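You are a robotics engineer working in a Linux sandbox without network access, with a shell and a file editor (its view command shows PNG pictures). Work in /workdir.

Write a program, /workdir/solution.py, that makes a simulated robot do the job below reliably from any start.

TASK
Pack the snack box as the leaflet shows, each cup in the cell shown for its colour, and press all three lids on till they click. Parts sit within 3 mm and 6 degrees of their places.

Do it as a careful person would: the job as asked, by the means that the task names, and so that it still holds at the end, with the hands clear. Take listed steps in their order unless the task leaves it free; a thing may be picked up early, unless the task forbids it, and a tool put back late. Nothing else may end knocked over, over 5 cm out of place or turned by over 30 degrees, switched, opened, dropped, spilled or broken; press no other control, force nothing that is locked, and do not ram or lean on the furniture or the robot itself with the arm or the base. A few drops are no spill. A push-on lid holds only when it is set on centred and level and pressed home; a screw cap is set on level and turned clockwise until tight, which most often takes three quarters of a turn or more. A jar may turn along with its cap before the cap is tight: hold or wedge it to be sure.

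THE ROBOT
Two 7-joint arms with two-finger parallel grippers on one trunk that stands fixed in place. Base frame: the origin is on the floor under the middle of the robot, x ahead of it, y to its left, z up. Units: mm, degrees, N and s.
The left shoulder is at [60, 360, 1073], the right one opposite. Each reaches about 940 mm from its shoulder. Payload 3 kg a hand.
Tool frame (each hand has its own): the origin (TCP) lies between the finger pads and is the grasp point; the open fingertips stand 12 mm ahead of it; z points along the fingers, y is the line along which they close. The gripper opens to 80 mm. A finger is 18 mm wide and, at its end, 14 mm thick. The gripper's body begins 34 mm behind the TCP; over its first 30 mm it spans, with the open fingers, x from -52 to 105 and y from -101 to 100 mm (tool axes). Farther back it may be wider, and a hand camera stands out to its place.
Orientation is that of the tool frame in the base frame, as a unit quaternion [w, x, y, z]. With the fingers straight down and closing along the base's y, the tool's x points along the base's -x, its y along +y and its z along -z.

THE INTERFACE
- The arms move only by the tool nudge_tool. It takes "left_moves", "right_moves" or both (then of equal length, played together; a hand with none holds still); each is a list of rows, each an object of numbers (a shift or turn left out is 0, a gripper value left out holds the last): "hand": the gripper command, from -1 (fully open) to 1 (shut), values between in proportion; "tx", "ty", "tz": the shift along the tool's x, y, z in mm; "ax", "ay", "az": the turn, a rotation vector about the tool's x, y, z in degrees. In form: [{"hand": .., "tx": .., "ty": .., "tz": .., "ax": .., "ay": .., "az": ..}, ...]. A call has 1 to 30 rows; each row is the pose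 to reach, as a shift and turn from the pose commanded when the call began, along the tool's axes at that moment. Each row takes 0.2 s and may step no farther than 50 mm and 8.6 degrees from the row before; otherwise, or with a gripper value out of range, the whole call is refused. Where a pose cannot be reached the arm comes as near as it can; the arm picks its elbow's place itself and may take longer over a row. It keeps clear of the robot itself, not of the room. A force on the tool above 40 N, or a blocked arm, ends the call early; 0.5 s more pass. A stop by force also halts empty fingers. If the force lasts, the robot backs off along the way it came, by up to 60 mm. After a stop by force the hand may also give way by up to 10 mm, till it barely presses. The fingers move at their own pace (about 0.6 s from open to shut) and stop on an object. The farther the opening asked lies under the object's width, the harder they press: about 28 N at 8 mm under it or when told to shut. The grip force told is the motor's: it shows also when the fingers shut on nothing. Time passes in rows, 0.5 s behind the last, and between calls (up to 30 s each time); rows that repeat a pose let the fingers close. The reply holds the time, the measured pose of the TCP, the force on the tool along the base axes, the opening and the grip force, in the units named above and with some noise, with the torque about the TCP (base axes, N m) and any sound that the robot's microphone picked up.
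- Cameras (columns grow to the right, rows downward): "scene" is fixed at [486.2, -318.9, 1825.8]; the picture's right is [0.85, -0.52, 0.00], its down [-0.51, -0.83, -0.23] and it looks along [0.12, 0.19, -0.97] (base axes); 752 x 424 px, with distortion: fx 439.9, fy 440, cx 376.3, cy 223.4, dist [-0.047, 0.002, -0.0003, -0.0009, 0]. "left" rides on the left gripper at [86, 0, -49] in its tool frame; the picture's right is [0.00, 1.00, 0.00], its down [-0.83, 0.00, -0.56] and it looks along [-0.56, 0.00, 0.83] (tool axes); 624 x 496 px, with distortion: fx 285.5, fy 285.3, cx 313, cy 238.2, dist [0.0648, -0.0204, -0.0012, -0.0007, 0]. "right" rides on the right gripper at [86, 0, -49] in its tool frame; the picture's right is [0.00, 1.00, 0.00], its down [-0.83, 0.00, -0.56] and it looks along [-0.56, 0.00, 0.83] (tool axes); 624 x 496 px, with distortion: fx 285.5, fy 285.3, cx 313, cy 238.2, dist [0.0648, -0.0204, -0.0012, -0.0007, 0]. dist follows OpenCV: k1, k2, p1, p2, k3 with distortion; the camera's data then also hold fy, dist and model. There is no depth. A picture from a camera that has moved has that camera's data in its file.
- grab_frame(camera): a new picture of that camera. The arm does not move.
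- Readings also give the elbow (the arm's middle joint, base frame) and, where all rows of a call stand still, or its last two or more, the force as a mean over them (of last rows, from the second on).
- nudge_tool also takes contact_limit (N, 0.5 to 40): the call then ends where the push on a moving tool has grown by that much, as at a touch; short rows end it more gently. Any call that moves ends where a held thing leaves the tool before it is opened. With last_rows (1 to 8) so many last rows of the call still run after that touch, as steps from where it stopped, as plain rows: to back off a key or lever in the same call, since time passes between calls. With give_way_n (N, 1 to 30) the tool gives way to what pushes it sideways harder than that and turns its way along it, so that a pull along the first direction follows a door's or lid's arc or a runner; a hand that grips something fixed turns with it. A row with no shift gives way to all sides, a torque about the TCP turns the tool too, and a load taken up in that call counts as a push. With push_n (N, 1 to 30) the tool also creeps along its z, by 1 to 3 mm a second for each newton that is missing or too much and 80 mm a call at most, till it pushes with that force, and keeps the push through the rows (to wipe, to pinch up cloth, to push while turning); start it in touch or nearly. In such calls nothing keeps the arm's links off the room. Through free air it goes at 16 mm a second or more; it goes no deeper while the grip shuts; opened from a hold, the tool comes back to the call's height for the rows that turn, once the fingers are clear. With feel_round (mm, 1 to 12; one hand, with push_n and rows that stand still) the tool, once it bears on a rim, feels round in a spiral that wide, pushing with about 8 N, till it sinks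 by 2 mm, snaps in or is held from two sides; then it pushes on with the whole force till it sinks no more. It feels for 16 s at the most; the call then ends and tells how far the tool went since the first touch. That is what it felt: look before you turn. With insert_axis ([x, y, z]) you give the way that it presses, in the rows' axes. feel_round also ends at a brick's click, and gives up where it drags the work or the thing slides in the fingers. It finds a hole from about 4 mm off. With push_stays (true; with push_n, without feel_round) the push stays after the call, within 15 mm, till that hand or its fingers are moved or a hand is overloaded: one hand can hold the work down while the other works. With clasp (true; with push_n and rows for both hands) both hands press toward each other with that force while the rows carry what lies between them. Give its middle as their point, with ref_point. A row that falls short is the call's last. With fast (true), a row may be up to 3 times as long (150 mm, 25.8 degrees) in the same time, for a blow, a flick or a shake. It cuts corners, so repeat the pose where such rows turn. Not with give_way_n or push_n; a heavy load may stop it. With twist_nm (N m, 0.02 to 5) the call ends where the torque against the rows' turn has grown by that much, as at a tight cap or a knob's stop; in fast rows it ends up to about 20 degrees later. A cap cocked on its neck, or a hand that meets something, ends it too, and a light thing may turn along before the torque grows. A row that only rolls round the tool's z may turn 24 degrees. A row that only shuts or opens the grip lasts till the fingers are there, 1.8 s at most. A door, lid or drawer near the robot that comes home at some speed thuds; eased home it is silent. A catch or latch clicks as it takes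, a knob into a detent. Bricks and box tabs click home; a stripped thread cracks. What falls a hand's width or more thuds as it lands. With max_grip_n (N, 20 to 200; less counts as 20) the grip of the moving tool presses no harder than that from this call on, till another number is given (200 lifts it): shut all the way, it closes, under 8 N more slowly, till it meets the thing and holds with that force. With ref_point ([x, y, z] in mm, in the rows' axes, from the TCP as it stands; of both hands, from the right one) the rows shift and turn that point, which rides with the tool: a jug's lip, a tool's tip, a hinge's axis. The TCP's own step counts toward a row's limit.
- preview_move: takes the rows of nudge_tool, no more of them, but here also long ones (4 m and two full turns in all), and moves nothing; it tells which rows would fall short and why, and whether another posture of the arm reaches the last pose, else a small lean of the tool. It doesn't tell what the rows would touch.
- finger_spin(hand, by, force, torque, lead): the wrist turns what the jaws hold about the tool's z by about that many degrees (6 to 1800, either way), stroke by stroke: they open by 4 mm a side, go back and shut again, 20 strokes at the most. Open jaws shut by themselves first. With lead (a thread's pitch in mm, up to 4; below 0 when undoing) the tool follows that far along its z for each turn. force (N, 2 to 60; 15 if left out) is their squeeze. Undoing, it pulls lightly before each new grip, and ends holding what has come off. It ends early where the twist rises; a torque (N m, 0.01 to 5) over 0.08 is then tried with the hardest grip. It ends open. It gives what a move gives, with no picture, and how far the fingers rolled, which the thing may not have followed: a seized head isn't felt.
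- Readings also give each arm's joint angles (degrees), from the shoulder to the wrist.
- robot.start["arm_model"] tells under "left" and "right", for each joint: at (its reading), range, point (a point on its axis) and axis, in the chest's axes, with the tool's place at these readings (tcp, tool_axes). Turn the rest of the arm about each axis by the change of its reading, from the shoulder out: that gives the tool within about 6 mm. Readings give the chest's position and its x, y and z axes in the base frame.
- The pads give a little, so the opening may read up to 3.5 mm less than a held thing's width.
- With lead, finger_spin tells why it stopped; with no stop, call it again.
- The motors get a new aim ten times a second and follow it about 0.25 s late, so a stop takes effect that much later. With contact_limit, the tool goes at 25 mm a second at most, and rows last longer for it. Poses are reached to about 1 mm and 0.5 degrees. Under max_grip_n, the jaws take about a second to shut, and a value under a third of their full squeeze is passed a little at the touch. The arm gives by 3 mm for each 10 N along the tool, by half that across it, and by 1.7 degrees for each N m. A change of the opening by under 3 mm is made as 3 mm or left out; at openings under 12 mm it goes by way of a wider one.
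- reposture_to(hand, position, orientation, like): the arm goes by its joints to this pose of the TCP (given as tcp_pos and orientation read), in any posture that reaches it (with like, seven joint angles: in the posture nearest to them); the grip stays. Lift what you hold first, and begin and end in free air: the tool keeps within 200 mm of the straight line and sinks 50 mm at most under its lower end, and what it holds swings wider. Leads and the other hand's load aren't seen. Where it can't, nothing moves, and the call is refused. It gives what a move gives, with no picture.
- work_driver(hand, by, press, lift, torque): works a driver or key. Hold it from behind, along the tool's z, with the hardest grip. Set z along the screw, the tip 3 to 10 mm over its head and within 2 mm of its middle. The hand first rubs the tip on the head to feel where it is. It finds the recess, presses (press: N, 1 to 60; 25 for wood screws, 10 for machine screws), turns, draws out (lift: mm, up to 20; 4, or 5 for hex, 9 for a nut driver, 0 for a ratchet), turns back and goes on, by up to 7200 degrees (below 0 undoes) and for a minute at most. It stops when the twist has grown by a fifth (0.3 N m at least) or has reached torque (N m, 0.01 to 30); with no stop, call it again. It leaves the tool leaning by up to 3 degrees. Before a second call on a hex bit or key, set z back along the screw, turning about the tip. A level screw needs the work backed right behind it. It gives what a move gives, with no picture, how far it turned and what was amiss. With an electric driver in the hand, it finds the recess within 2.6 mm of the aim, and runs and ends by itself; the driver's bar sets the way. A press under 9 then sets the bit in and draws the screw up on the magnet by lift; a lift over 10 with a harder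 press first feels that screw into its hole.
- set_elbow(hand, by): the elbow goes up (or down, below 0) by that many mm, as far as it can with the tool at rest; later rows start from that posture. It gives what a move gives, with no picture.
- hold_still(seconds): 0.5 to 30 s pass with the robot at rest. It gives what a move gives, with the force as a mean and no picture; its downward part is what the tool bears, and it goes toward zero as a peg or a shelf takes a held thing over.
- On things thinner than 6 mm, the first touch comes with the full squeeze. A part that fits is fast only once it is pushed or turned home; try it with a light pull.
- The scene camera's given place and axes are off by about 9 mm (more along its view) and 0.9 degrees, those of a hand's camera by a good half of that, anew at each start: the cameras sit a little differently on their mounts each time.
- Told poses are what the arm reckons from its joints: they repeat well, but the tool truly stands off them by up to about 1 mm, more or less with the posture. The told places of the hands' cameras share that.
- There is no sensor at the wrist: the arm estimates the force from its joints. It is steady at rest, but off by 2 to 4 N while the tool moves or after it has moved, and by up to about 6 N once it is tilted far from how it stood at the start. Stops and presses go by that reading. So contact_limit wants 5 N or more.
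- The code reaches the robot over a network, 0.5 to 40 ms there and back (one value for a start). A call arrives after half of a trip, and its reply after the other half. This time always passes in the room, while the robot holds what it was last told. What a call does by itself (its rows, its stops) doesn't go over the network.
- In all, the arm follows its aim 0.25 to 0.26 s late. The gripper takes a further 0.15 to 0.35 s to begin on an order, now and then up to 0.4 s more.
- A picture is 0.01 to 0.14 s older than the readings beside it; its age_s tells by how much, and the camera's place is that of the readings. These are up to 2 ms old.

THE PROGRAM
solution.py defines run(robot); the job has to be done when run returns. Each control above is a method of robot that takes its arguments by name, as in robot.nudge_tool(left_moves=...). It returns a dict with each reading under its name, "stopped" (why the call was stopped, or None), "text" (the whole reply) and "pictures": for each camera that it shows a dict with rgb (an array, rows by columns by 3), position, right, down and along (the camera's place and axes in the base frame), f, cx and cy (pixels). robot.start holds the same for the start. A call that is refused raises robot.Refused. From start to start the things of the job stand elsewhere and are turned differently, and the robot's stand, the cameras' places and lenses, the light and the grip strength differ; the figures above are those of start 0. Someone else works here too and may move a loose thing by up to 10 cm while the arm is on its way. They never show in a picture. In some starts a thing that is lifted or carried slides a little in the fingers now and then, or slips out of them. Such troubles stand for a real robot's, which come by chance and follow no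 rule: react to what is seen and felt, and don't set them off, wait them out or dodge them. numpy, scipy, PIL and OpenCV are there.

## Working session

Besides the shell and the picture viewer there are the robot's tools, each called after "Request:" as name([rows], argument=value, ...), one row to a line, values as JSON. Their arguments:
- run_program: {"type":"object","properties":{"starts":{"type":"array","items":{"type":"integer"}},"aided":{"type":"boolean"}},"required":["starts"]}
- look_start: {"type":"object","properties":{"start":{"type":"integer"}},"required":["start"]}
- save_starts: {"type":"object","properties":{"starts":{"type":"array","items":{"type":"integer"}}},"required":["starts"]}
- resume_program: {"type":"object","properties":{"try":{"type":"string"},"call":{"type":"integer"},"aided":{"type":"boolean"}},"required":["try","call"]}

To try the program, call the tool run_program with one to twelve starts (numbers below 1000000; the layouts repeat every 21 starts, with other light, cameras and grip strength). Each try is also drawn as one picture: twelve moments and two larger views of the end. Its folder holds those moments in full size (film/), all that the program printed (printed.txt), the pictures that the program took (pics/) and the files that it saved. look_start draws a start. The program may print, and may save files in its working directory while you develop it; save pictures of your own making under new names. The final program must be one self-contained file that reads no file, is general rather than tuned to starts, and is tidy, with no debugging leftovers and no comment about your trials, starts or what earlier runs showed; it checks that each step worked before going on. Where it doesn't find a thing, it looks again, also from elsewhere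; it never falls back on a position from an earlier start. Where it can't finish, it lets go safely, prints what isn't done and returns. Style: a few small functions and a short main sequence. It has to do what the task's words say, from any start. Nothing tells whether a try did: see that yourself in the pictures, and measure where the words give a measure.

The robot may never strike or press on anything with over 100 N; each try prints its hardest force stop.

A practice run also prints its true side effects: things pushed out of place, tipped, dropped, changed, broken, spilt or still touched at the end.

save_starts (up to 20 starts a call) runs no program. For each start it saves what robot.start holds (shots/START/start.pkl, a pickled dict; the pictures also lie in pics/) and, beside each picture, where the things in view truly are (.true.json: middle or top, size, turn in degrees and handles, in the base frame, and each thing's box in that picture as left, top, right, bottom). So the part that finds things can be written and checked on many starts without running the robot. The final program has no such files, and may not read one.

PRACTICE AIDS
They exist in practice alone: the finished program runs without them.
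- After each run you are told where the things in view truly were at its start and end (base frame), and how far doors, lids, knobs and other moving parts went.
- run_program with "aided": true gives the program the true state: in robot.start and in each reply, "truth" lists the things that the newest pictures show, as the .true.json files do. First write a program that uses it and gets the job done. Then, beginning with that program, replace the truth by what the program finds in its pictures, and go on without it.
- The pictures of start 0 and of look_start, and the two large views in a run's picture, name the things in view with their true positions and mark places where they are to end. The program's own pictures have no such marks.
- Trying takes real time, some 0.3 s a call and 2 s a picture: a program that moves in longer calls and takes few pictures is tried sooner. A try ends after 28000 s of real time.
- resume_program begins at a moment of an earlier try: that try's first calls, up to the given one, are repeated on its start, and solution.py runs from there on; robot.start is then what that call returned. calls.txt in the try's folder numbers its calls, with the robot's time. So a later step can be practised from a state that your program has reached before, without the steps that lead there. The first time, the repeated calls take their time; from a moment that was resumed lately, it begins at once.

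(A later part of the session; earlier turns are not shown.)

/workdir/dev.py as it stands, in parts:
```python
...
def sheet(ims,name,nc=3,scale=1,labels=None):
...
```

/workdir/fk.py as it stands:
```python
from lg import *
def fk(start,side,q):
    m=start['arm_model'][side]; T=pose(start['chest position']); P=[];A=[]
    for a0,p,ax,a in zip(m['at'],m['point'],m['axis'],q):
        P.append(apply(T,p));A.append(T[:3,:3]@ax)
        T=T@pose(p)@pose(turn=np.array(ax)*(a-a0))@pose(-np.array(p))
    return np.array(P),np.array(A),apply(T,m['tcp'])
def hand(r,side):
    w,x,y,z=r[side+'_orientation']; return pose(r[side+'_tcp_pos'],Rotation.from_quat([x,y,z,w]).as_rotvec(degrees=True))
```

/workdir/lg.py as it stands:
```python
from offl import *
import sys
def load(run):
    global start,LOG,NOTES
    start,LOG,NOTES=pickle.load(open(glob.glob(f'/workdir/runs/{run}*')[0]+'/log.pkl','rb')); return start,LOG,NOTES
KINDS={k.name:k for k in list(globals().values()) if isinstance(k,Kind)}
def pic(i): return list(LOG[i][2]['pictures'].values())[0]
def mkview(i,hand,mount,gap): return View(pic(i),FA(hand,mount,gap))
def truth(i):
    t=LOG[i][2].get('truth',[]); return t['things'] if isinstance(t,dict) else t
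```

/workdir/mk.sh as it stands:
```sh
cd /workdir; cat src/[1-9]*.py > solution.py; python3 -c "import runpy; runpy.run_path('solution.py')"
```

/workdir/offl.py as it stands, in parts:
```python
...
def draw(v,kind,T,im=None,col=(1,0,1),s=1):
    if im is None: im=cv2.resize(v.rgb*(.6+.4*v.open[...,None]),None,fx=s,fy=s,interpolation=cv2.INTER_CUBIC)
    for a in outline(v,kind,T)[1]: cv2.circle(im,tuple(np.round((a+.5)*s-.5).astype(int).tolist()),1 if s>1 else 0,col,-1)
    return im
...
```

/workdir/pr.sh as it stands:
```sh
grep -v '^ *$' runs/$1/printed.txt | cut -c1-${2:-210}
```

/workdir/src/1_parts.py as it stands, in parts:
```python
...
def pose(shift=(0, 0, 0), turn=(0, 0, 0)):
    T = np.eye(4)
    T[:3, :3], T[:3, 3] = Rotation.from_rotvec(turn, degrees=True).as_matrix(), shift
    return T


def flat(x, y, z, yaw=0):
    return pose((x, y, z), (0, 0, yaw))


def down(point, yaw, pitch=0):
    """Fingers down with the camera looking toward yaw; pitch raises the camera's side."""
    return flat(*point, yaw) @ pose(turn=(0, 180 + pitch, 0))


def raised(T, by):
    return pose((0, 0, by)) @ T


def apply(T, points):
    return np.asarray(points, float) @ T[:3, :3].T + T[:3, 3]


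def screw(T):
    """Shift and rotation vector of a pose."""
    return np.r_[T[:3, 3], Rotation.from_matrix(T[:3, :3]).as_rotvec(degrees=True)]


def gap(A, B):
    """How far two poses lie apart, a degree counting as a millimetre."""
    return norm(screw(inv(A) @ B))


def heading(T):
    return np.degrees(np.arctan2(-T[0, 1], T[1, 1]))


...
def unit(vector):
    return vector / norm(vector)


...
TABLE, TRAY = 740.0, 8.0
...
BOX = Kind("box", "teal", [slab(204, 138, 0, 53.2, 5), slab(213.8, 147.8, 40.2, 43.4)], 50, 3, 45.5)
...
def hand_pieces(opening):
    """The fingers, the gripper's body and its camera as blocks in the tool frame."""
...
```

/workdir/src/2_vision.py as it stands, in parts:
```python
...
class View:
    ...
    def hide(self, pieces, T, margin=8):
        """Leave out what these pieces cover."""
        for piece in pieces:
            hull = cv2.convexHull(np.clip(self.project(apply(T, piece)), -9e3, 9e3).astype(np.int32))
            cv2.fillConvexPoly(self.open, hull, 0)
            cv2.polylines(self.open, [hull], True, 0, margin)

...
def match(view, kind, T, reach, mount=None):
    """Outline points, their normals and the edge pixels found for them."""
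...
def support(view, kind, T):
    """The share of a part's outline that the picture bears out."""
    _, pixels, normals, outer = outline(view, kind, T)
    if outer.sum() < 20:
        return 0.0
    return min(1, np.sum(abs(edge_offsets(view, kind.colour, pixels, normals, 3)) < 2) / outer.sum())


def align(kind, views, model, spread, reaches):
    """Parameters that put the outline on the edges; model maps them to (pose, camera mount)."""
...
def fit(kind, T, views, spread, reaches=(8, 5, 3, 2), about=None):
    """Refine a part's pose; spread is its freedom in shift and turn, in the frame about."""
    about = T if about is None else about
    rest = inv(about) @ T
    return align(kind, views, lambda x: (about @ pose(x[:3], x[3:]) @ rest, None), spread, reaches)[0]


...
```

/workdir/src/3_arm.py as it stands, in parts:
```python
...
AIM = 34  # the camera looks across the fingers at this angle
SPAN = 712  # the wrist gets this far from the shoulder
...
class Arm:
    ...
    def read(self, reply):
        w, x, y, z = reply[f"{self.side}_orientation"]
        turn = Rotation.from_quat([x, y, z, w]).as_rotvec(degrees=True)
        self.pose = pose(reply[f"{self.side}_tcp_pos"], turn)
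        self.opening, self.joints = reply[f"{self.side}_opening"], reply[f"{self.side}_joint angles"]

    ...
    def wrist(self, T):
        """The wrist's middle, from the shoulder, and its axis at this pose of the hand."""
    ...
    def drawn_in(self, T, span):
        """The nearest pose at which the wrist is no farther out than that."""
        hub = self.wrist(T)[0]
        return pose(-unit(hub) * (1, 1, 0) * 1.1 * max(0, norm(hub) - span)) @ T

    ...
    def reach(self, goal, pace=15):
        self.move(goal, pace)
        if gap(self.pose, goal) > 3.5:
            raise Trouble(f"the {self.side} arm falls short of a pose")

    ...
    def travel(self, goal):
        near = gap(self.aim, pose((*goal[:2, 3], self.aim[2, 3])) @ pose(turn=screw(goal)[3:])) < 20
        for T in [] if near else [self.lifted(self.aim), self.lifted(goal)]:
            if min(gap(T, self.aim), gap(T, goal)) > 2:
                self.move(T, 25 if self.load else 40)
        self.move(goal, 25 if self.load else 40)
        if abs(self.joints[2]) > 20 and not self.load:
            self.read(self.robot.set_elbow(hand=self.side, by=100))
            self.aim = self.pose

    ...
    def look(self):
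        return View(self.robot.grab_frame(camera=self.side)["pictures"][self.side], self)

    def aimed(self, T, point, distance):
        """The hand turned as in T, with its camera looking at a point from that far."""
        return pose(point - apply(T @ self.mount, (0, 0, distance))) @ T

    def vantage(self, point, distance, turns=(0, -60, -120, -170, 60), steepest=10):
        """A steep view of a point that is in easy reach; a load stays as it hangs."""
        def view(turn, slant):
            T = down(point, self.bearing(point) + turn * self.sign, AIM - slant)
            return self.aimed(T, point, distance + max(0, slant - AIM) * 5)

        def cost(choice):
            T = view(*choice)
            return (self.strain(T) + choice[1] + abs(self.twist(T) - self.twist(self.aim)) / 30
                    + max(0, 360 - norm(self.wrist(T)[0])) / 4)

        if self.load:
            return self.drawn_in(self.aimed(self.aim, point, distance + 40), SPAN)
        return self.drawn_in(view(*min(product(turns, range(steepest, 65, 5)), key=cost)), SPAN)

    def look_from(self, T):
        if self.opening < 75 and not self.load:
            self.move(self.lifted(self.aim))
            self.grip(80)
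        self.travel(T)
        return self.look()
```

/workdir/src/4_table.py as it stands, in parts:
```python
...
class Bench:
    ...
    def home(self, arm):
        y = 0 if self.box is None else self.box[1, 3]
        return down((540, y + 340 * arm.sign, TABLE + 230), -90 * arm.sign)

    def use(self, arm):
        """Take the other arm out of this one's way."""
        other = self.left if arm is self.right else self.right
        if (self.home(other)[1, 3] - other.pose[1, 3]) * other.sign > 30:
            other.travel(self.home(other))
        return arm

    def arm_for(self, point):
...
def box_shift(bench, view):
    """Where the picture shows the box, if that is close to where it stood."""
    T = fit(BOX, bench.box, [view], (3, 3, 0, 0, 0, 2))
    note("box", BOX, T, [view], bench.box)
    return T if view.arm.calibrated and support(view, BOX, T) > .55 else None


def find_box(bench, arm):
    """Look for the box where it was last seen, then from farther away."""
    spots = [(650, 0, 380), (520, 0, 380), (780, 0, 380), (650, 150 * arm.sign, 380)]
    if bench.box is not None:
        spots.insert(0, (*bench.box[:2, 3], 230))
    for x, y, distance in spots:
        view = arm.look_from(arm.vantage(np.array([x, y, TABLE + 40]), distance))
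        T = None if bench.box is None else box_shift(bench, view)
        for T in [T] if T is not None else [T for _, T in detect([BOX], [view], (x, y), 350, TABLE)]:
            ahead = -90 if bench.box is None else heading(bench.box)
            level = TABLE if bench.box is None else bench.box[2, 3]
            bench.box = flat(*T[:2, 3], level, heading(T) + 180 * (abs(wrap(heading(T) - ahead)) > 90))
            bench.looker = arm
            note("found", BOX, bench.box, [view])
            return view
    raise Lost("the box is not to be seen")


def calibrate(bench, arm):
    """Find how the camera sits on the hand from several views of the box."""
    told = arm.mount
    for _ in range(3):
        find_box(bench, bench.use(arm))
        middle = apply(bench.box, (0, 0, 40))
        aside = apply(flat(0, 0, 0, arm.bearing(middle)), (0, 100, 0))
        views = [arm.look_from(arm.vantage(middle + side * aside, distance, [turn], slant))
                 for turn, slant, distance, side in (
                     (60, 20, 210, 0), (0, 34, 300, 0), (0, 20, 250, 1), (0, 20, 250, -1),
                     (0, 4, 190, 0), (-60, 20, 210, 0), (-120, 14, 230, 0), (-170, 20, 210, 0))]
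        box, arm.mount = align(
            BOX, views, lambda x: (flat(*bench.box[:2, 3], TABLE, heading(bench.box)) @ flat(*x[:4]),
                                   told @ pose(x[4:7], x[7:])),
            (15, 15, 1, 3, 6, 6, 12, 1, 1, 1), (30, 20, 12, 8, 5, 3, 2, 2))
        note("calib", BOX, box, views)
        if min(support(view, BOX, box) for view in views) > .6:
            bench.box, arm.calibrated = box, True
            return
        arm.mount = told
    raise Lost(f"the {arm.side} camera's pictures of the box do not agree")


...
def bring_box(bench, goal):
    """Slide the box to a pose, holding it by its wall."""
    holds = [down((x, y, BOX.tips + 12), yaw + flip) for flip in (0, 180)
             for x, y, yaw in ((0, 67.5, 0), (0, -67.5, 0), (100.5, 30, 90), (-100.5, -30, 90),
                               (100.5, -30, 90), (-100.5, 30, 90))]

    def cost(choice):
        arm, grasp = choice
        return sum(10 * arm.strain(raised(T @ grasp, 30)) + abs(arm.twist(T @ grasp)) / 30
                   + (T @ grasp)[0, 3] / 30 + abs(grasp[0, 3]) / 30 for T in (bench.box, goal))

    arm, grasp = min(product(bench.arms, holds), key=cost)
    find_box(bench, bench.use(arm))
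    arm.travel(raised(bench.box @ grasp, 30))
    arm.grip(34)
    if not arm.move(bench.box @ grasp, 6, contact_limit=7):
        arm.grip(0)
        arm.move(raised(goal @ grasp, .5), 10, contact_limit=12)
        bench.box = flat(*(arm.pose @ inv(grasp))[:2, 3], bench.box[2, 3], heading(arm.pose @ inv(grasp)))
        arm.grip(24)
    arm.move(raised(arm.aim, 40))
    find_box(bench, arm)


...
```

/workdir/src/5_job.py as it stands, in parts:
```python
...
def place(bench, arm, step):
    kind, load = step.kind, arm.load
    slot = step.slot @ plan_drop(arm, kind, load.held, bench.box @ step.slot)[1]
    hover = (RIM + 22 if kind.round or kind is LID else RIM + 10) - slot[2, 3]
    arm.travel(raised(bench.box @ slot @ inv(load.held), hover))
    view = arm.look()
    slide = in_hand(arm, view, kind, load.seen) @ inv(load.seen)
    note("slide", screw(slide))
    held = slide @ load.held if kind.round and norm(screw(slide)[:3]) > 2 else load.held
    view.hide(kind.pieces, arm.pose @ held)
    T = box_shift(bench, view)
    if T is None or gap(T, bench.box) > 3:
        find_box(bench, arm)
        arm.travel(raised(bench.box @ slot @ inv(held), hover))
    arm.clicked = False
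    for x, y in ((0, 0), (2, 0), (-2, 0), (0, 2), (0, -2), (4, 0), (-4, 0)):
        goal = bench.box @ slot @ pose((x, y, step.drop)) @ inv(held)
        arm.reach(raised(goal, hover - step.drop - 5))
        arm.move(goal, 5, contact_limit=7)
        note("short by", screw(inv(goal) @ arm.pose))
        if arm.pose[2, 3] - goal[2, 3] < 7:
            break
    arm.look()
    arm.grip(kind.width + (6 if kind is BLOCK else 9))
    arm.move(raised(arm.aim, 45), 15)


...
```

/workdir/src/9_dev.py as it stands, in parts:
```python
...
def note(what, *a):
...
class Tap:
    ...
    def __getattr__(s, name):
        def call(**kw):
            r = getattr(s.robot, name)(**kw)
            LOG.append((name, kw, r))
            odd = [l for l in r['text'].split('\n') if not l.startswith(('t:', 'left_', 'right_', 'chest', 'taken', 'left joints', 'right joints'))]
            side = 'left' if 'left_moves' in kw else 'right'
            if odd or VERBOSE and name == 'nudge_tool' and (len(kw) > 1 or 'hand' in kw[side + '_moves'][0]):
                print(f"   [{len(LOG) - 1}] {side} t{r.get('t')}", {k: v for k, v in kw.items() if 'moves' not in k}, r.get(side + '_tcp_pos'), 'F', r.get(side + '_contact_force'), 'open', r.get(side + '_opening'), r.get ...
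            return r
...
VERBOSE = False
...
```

```bash
cd /workdir && sh pr.sh 009_start19 | grep -e calib -e ' box box ' -e bring | cut -c1-190 | head -22; python3 - <<'E'
from fk import *
np.set_printoptions(precision=0)
start,LOG,NOTES=load('009')
for i,(n,k,r) in enumerate(LOG):
    if n=='set_elbow':
        s=k['hand']; p=LOG[i-1][2]; print(i,s,round(r['t']-p['t'],1),np.array(p[s+'_joint angles'])[:3],np.array(r[s+'_joint angles'])[:3],round(gap(hand(p,s),hand(r,s)),1))
ims=[];lab=[]
for n,(what,name,T,vs) in enumerate(NOTES):
    if n in (26,34,35,36) or n>=133 and what=='box':
        v=mkview(*vs[0]); im=draw(v,BOX,T)
        for a in match(v,BOX,T,3)[2]: cv2.circle(im,tuple(np.round(a).astype(int).tolist()),0,(0,1,0),-1)
        ims.append(u8(im*1.3)); lab.append(f'{n} {what}')
sheet(ims[:6],'a.jpg',3,1,lab)
E
```

```text
[20] bring (816.8,64.0,740.0) y-96.5 t0.0 159.89482021317576 (636.8,44.0,740.0) y-96.5 t0.0 0
[23] n1 box box (809.3,57.6,740.0) y-96.9 t0.0 sup [0.63] off [ 7.2 -6.7 -0.   0.   0.  -0.4] | true-est [1.7 2.4 0. ] y-97.0 t0
[36] n3 box box (636.1,43.0,740.0) y-96.5 t0.0 sup [0.53] off [ 0.9 -0.  -0.  -0.   0.   0. ] | true-est [0.9 3.  0. ] y-96.0 t0
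[38] n5 box box (636.0,42.7,740.0) y-96.4 t0.0 sup [0.53] off [ 1.1 -1.2 -0.  -0.   0.  -0.1] | true-est [1.  3.3 0. ] y-96.0 t0
[55] n7 calib box (637.1,46.5,741.7) y-96.3 t0.0 sup [1.0, 0.99, 0.99, 0.98, 1.0, 0.99, 1.0, 0.99] | true-est [-0.1 -0.5 -1.7] y-96.0 t0
[58] n8 box box (640.5,47.0,741.7) y-96.7 t0.0 sup [0.97] off [-0.9  3.3 -0.   0.   0.  -0.4] | true-est [-3.5 -1.  -1.7] y-96.0 t0
[76] n10 calib box (637.1,46.0,738.7) y-96.4 t0.0 sup [1.0, 0.94, 1.0, 0.98, 0.99, 0.99, 0.99, 0.99] | true-est [-0.1  0.   1.3] y-96.0 t0
[91] n15 box box (637.6,45.5,738.7) y-96.2 t0.0 sup [0.99] off [0.4 0.5 0.  0.  0.  0.1] | true-est [-0.6  0.5  1.3] y-96.0 t0
[100] n16 box box (636.2,47.1,738.7) y-96.4 t0.0 sup [0.99] off [-1.  -1.1 -0.  -0.  -0.   0. ] | true-est [ 0.8 -1.1  1.3] y-96.0 t0
[113] n22 box box (638.2,45.4,738.7) y-96.2 t0.0 sup [0.99] off [ 1.5  2.2 -0.  -0.  -0.   0.2] | true-est [-1.2  0.6  1.3] y-96.0 t0
[123] n23 box box (637.8,46.3,738.7) y-96.4 t0.0 sup [1.0] off [ 0.6  1.7 -0.   0.  -0.  -0. ] | true-est [-0.8  0.7  1.3] y-96.0 t0
[126] n25 box box (636.8,48.2,738.7) y-96.1 t0.0 sup [0.68] off [-1.8 -1.2  0.  -0.  -0.   0.2] | true-est [ 0.2 -1.2  1.3] y-96.0 t0
[141] n31 box box (642.1,50.4,738.7) y-94.0 t0.0 sup [0.92] off [-2.7  5.   0.   0.  -0.   2.1] | true-est [-5.1 -3.4  1.3] y-96.0 t0
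[144] n32 box box (638.4,45.0,738.7) y-96.4 t0.0 sup [0.4] off [ 3.   1.9  0.  -0.  -0.  -0.2] | true-est [-1.4  2.   1.3] y-96.0 t0
[146] n33 box box (637.7,47.6,738.7) y-96.7 t0.0 sup [0.07] off [ 0.5  1.   0.  -0.   0.  -0.5] | true-est [-0.7 -0.6  1.3] y-96.0 t0
[148] n34 box box (636.8,48.2,738.7) y-96.1 t0.0 sup [0.0] off [ 0.  0.  0.  0.  0. -0.] | true-est [ 0.2 -1.2  1.3] y-96.0 t0
[150] n35 box box (636.6,47.7,738.7) y-96.3 t0.0 sup [0.69] off [ 0.6 -0.2  0.   0.   0.  -0.2] | true-est [ 0.4 -0.7  1.3] y-96.0 t0
[161] n37 box box (638.8,48.2,738.7) y-96.0 t0.0 sup [0.73] off [-0.8  2.2  0.  -0.   0.   0.3] | true-est [-1.8 -1.2  1.3] y-96.0 t0
[175] n43 box box (637.6,51.7,738.7) y-96.3 t0.0 sup [0.47] off [-3.3 -1.5  0.   0.   0.  -0.3] | true-est [-0.6 -4.7  1.3] y-96.0 t0
[178] n44 box box (637.8,45.4,738.7) y-96.4 t0.0 sup [0.24] off [ 2.9 -0.7  0.  -0.  -0.  -0.4] | true-est [-0.8  1.6  1.3] y-96.0 t0
[180] n45 box box (638.9,48.5,738.7) y-96.2 t0.0 sup [0.07] off [-0.3  0.   0.  -0.   0.  -0.2] | true-est [-1.9 -1.5  1.3] y-96.0 t0
[182] n46 box box (638.8,48.2,738.7) y-96.0 t0.0 sup [0.0] off [ 0. -0.  0.  0. -0.  0.] | true-est [-1.8 -1.2  1.3] y-96.0 t0
25 left 1.0 [ 8. 54. 22.] [14. 53. 14.] 0.8
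53 left 1.0 [ 1. 29. 29.] [13. 26. 17.] 0.7
74 right 1.0 [11. 36. 27.] [19. 34. 18.] 0.3
80 right 1.1 [ 39.  35. -20.] [26. 33. -6.] 0.4
236 right 1.0 [ 1. 48. 25.] [ 9. 46. 15.] 1.1
257 right 0.9 [ 27.   6. -20.] [ 27.   6. -20.] 0.4
303 right 0.8 [ 37.  27. -20.] [ 37.  27. -20.] 0.4
326 right 1.1 [ 26.  40. -22.] [14. 38. -6.] 0.4
394 right 1.0 [-4. 62. 20.] [ 2. 60.  9.] 1.2
455 right 0.8 [ 31.  -3. -23.] [ 31.  -3. -23.] 0.2
484 right 0.8 [ 31.  -3. -22.] [ 31.  -3. -22.] 0.0
```

View /workdir/tmp/a.jpg

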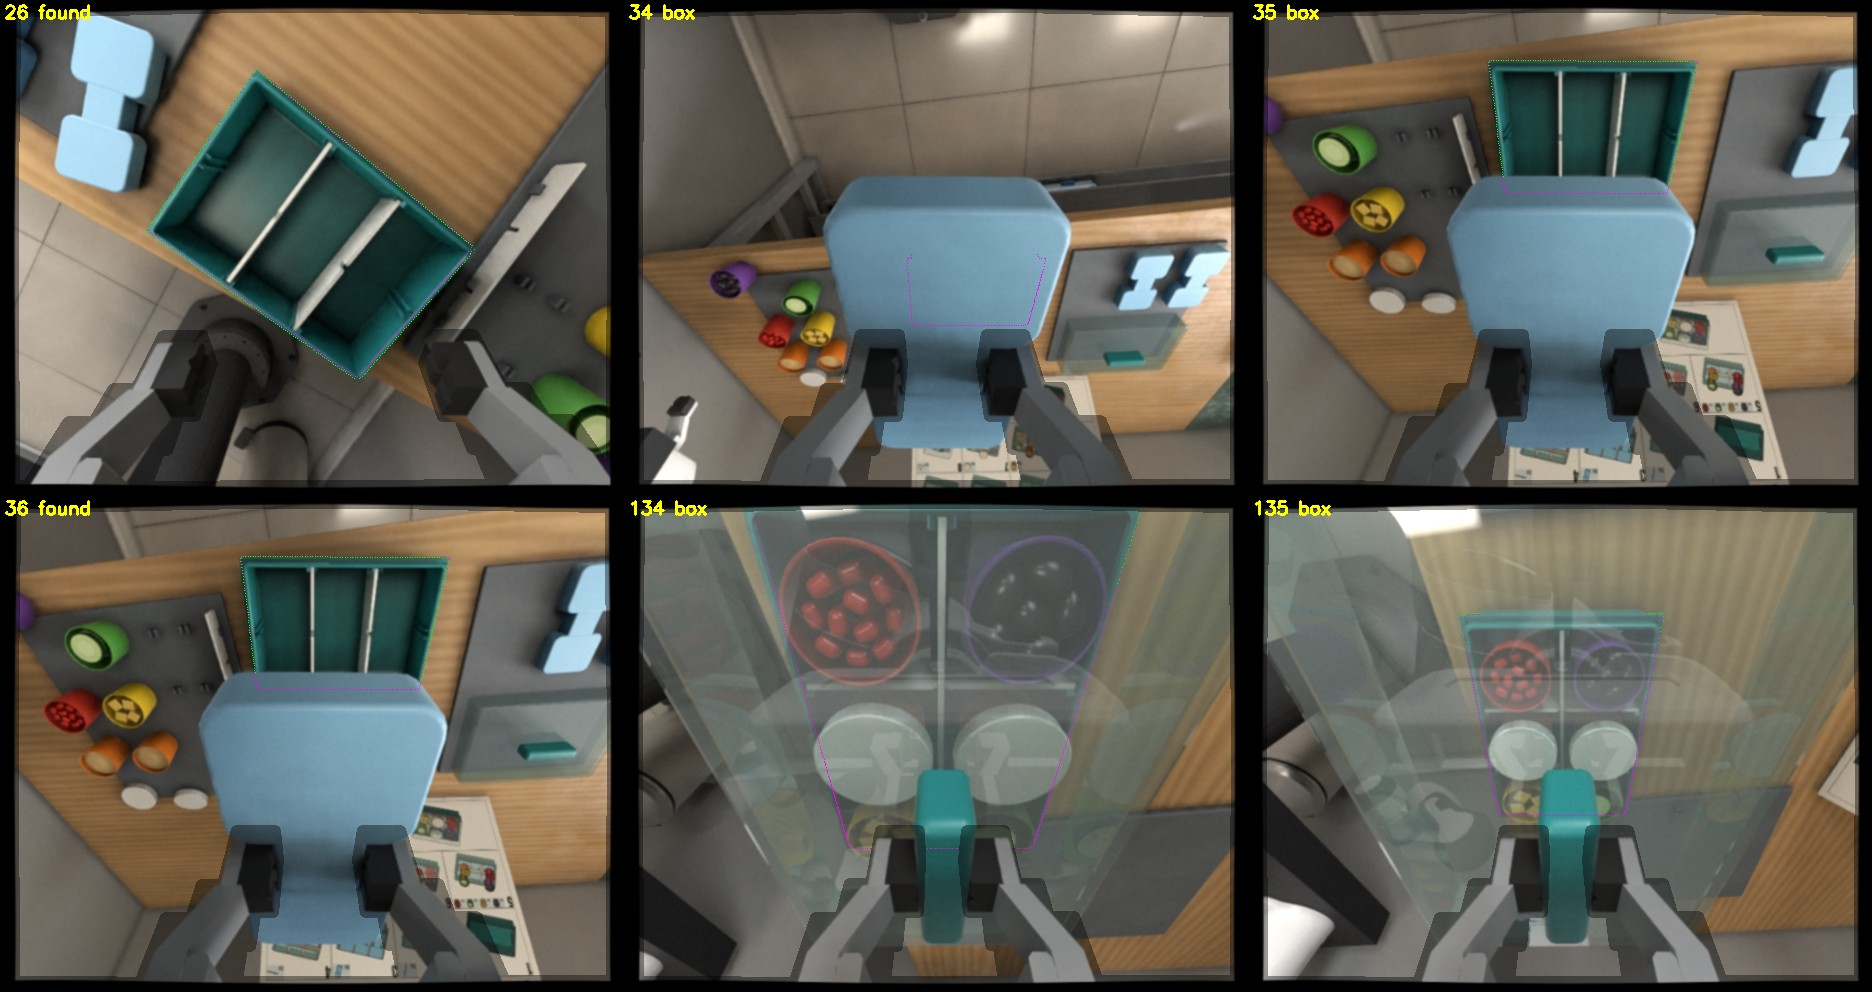

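```bash
cd /workdir && python3 - <<'E'
p='src/3_arm.py'; s=open(p).read()
s=s.replace('''        self.opening, self.joints = reply[f"{self.side}_opening"], reply[f"{self.side}_joint angles"]''','''        self.opening, self.elbow = reply[f"{self.side}_opening"], np.array(reply[f"{self.side}_elbow"])''')
s=s.replace('''        if abs(self.joints[2]) > 20 and not self.load:
''','''        if abs(np.cross(unit(self.wrist(goal)[0] * (1, 1, 0)), self.elbow - self.shoulder)[2]) > 45:
''')
s=s.replace('''        """A steep view of a point that is in easy reach; a load stays as it hangs."""''','''        """A steep view of a point that is in easy reach."""''')
s=s.replace('''        if self.load:
            return self.drawn_in(self.aimed(self.aim, point, distance + 40), SPAN)
''','')
s=s.replace('''    def aimed(self, T, point, distance):
        """The hand turned as in T, with its camera looking at a point from that far."""
        return pose(point - apply(T @ self.mount, (0, 0, distance))) @ T

''','')
s=s.replace('''            return self.aimed(T, point, distance + max(0, slant - AIM) * 5)''','''            return pose(point - apply(T @ self.mount, (0, 0, distance + max(0, slant - AIM) * 5))) @ T''')
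s=s.replace("if self.opening < 75 and not self.load:","if self.opening < 75:")
open(p,'w').write(s)
p='src/4_table.py'; s=open(p).read()
s=s.replace('''        y = 0 if self.box is None else self.box[1, 3]
        return down((540, y + 340 * arm.sign, TABLE + 230), -90 * arm.sign)

    def use(self, arm):
        """Take the other arm out of this one's way."""
        other = self.left if arm is self.right else self.right
        if (self.home(other)[1, 3] - other.pose[1, 3]) * other.sign > 30:
            other.travel(self.home(other))
        return arm
''','''        """A pose out of the other arm's way, with the box in view."""
        x, y = (620, 0) if self.box is None else self.box[:2, 3]
        return down((max(540, x - 60), y + 330 * arm.sign, TABLE + 230), -90 * arm.sign, -12)

    def other(self, arm):
        return self.left if arm is self.right else self.right

    def use(self, arm):
        """Take the other arm out of this one's way."""
        other = self.other(arm)
        if gap(self.home(other), other.pose) > 30:
            other.travel(self.home(other))
        return arm
''')
s=s.replace("    return T if view.arm.calibrated and support(view, BOX, T) > .55 else None","    return T if view.arm.calibrated and support(view, BOX, T) > .5 else None")
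s=s.replace('''            level = TABLE if bench.box is None else bench.box[2, 3]
            bench.box = flat(*T[:2, 3], level,''','''            bench.box = flat(*T[:2, 3], TABLE,''')
s=s.replace("flat(*bench.box[:2, 3], TABLE, heading(bench.box)) @ flat(*x[:4]),\n                                   told @ pose(x[4:7], x[7:])),\n            (15, 15, 1, 3, 6, 6, 12, 1, 1, 1)","bench.box @ flat(*x[:2], 0, x[2]), told @ pose(x[3:6], x[6:])),\n            (15, 15, 3, 6, 6, 12, 1, 1, 1)")
s=s.replace("bench.box[2, 3], heading(arm.pose @ inv(grasp)))","TABLE, heading(arm.pose @ inv(grasp)))")
open(p,'w').write(s)
p='src/5_job.py'; s=open(p).read()
old=s[s.index("    held = slide @ load.held if"):s.index("    arm.clicked = False\n    for x, y")]
new='''    held, watcher = load.held, bench.other(arm)
    view = watcher.look()
    note("watch", kind, fit(kind, arm.pose @ held, [view], (3, 3, 3, 3, 3, 3)), [view], arm.pose @ held)
    view.hide(hand_pieces(arm.opening), arm.pose, 12)
    view.hide(kind.body, arm.pose @ held, 12)
    T = box_shift(bench, view)
    if T is None or gap(T, bench.box) > 6:
        find_box(bench, bench.use(watcher))
        bench.use(arm).travel(raised(bench.box @ slot @ inv(held), hover))
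'''
s=s.replace(old,new)
open(p,'w').write(s)
p='src/9_dev.py'; s=open(p).read()
s=s.replace("            if odd or VERBOSE","            if name != 'set_elbow' and odd or VERBOSE")
open(p,'w').write(s)
E
sh mk.sh
cat > t4.py <<'E'
from fk import *
np.set_printoptions(precision=1)
for run in ('009','008_start5','008_start2'):
    start,LOG,NOTES=load(run)
    for n,(what,name,T,vs) in enumerate(NOTES):
        if what=='calib':
            side=list(LOG[vs[0][0]][2]['pictures'])[0]
            p=start['pictures'][side]; cam=np.eye(4); cam[:3]=np.transpose([p[k] for k in ("right","down","along","position")])
            told=pose(*screw(inv(hand(start,side))@cam).reshape(2,3))
            views=[mkview(i,H,told,g) for i,H,m,g in vs]
            box,mount=align(BOX,views,lambda x:(flat(*T[:2,3],TABLE,heading(T))@flat(*x[:2],0,x[2]),told@pose(x[3:6],x[6:])),(15,15,3,6,6,12,1,1,1),(30,20,12,8,5,3,2,2))
            t=[t for t in truth(vs[0][0]) if t['name']=='snack box'][0]
            for v in views: v.arm.mount=mount
            print(run,side,'old',screw(inv(told)@vs[0][2]),'new',screw(inv(told)@mount),'err',T[:3,3]-t['centre']+[0,0,27],box[:3,3]-t['centre']+[0,0,27],round(min(support(v,BOX,box) for v in views),2))
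E
python3 t4.py
```

```text
009 left old [-1.8 -3.4 -5.1 -0.3  0.3  0. ] new [-1.8 -3.6 -3.6 -0.2  0.3  0. ] err [0.1 0.5 1.7] [0.1 0.5 0. ] 0.98
009 right old [ 0.7  1.6  1.6 -0.1  0.2 -0. ] new [ 0.7  1.7  0.4 -0.2  0.2  0. ] err [ 0.1 -0.  -1.3] [ 0.1 -0.   0. ] 0.93
008_start5 left old [ 6.3  4.2 12.5 -0.5 -0.4  0.3] new [ 6.4  4.2 11.8 -0.6 -0.5  0.3] err [ 0.7 -0.1 -0.7] [ 0.7 -0.   0. ] 0.96
008_start5 right old [ 1.5  4.5  2.6  0.4  0.3 -0.2] new [ 1.6  4.6  2.3  0.4  0.3 -0.1] err [-0.6  0.7 -0.3] [-0.6  0.7  0. ] 0.98
008_start2 left old [-0.8 -2.5 13.3  0.3  0.4 -0.2] new [-1.1 -2.4 13.2  0.3  0.4 -0.3] err [ 0.2  0.7 -0.1] [0.2 0.7 0. ] 0.95
008_start2 right old [-2.4 -3.4 -5.3 -0.3 -0.5  0.3] new [-2.4 -3.4 -5.5 -0.3 -0.5  0.3] err [-0.1  0.3 -0.1] [-0.2  0.3  0. ] 0.94
```

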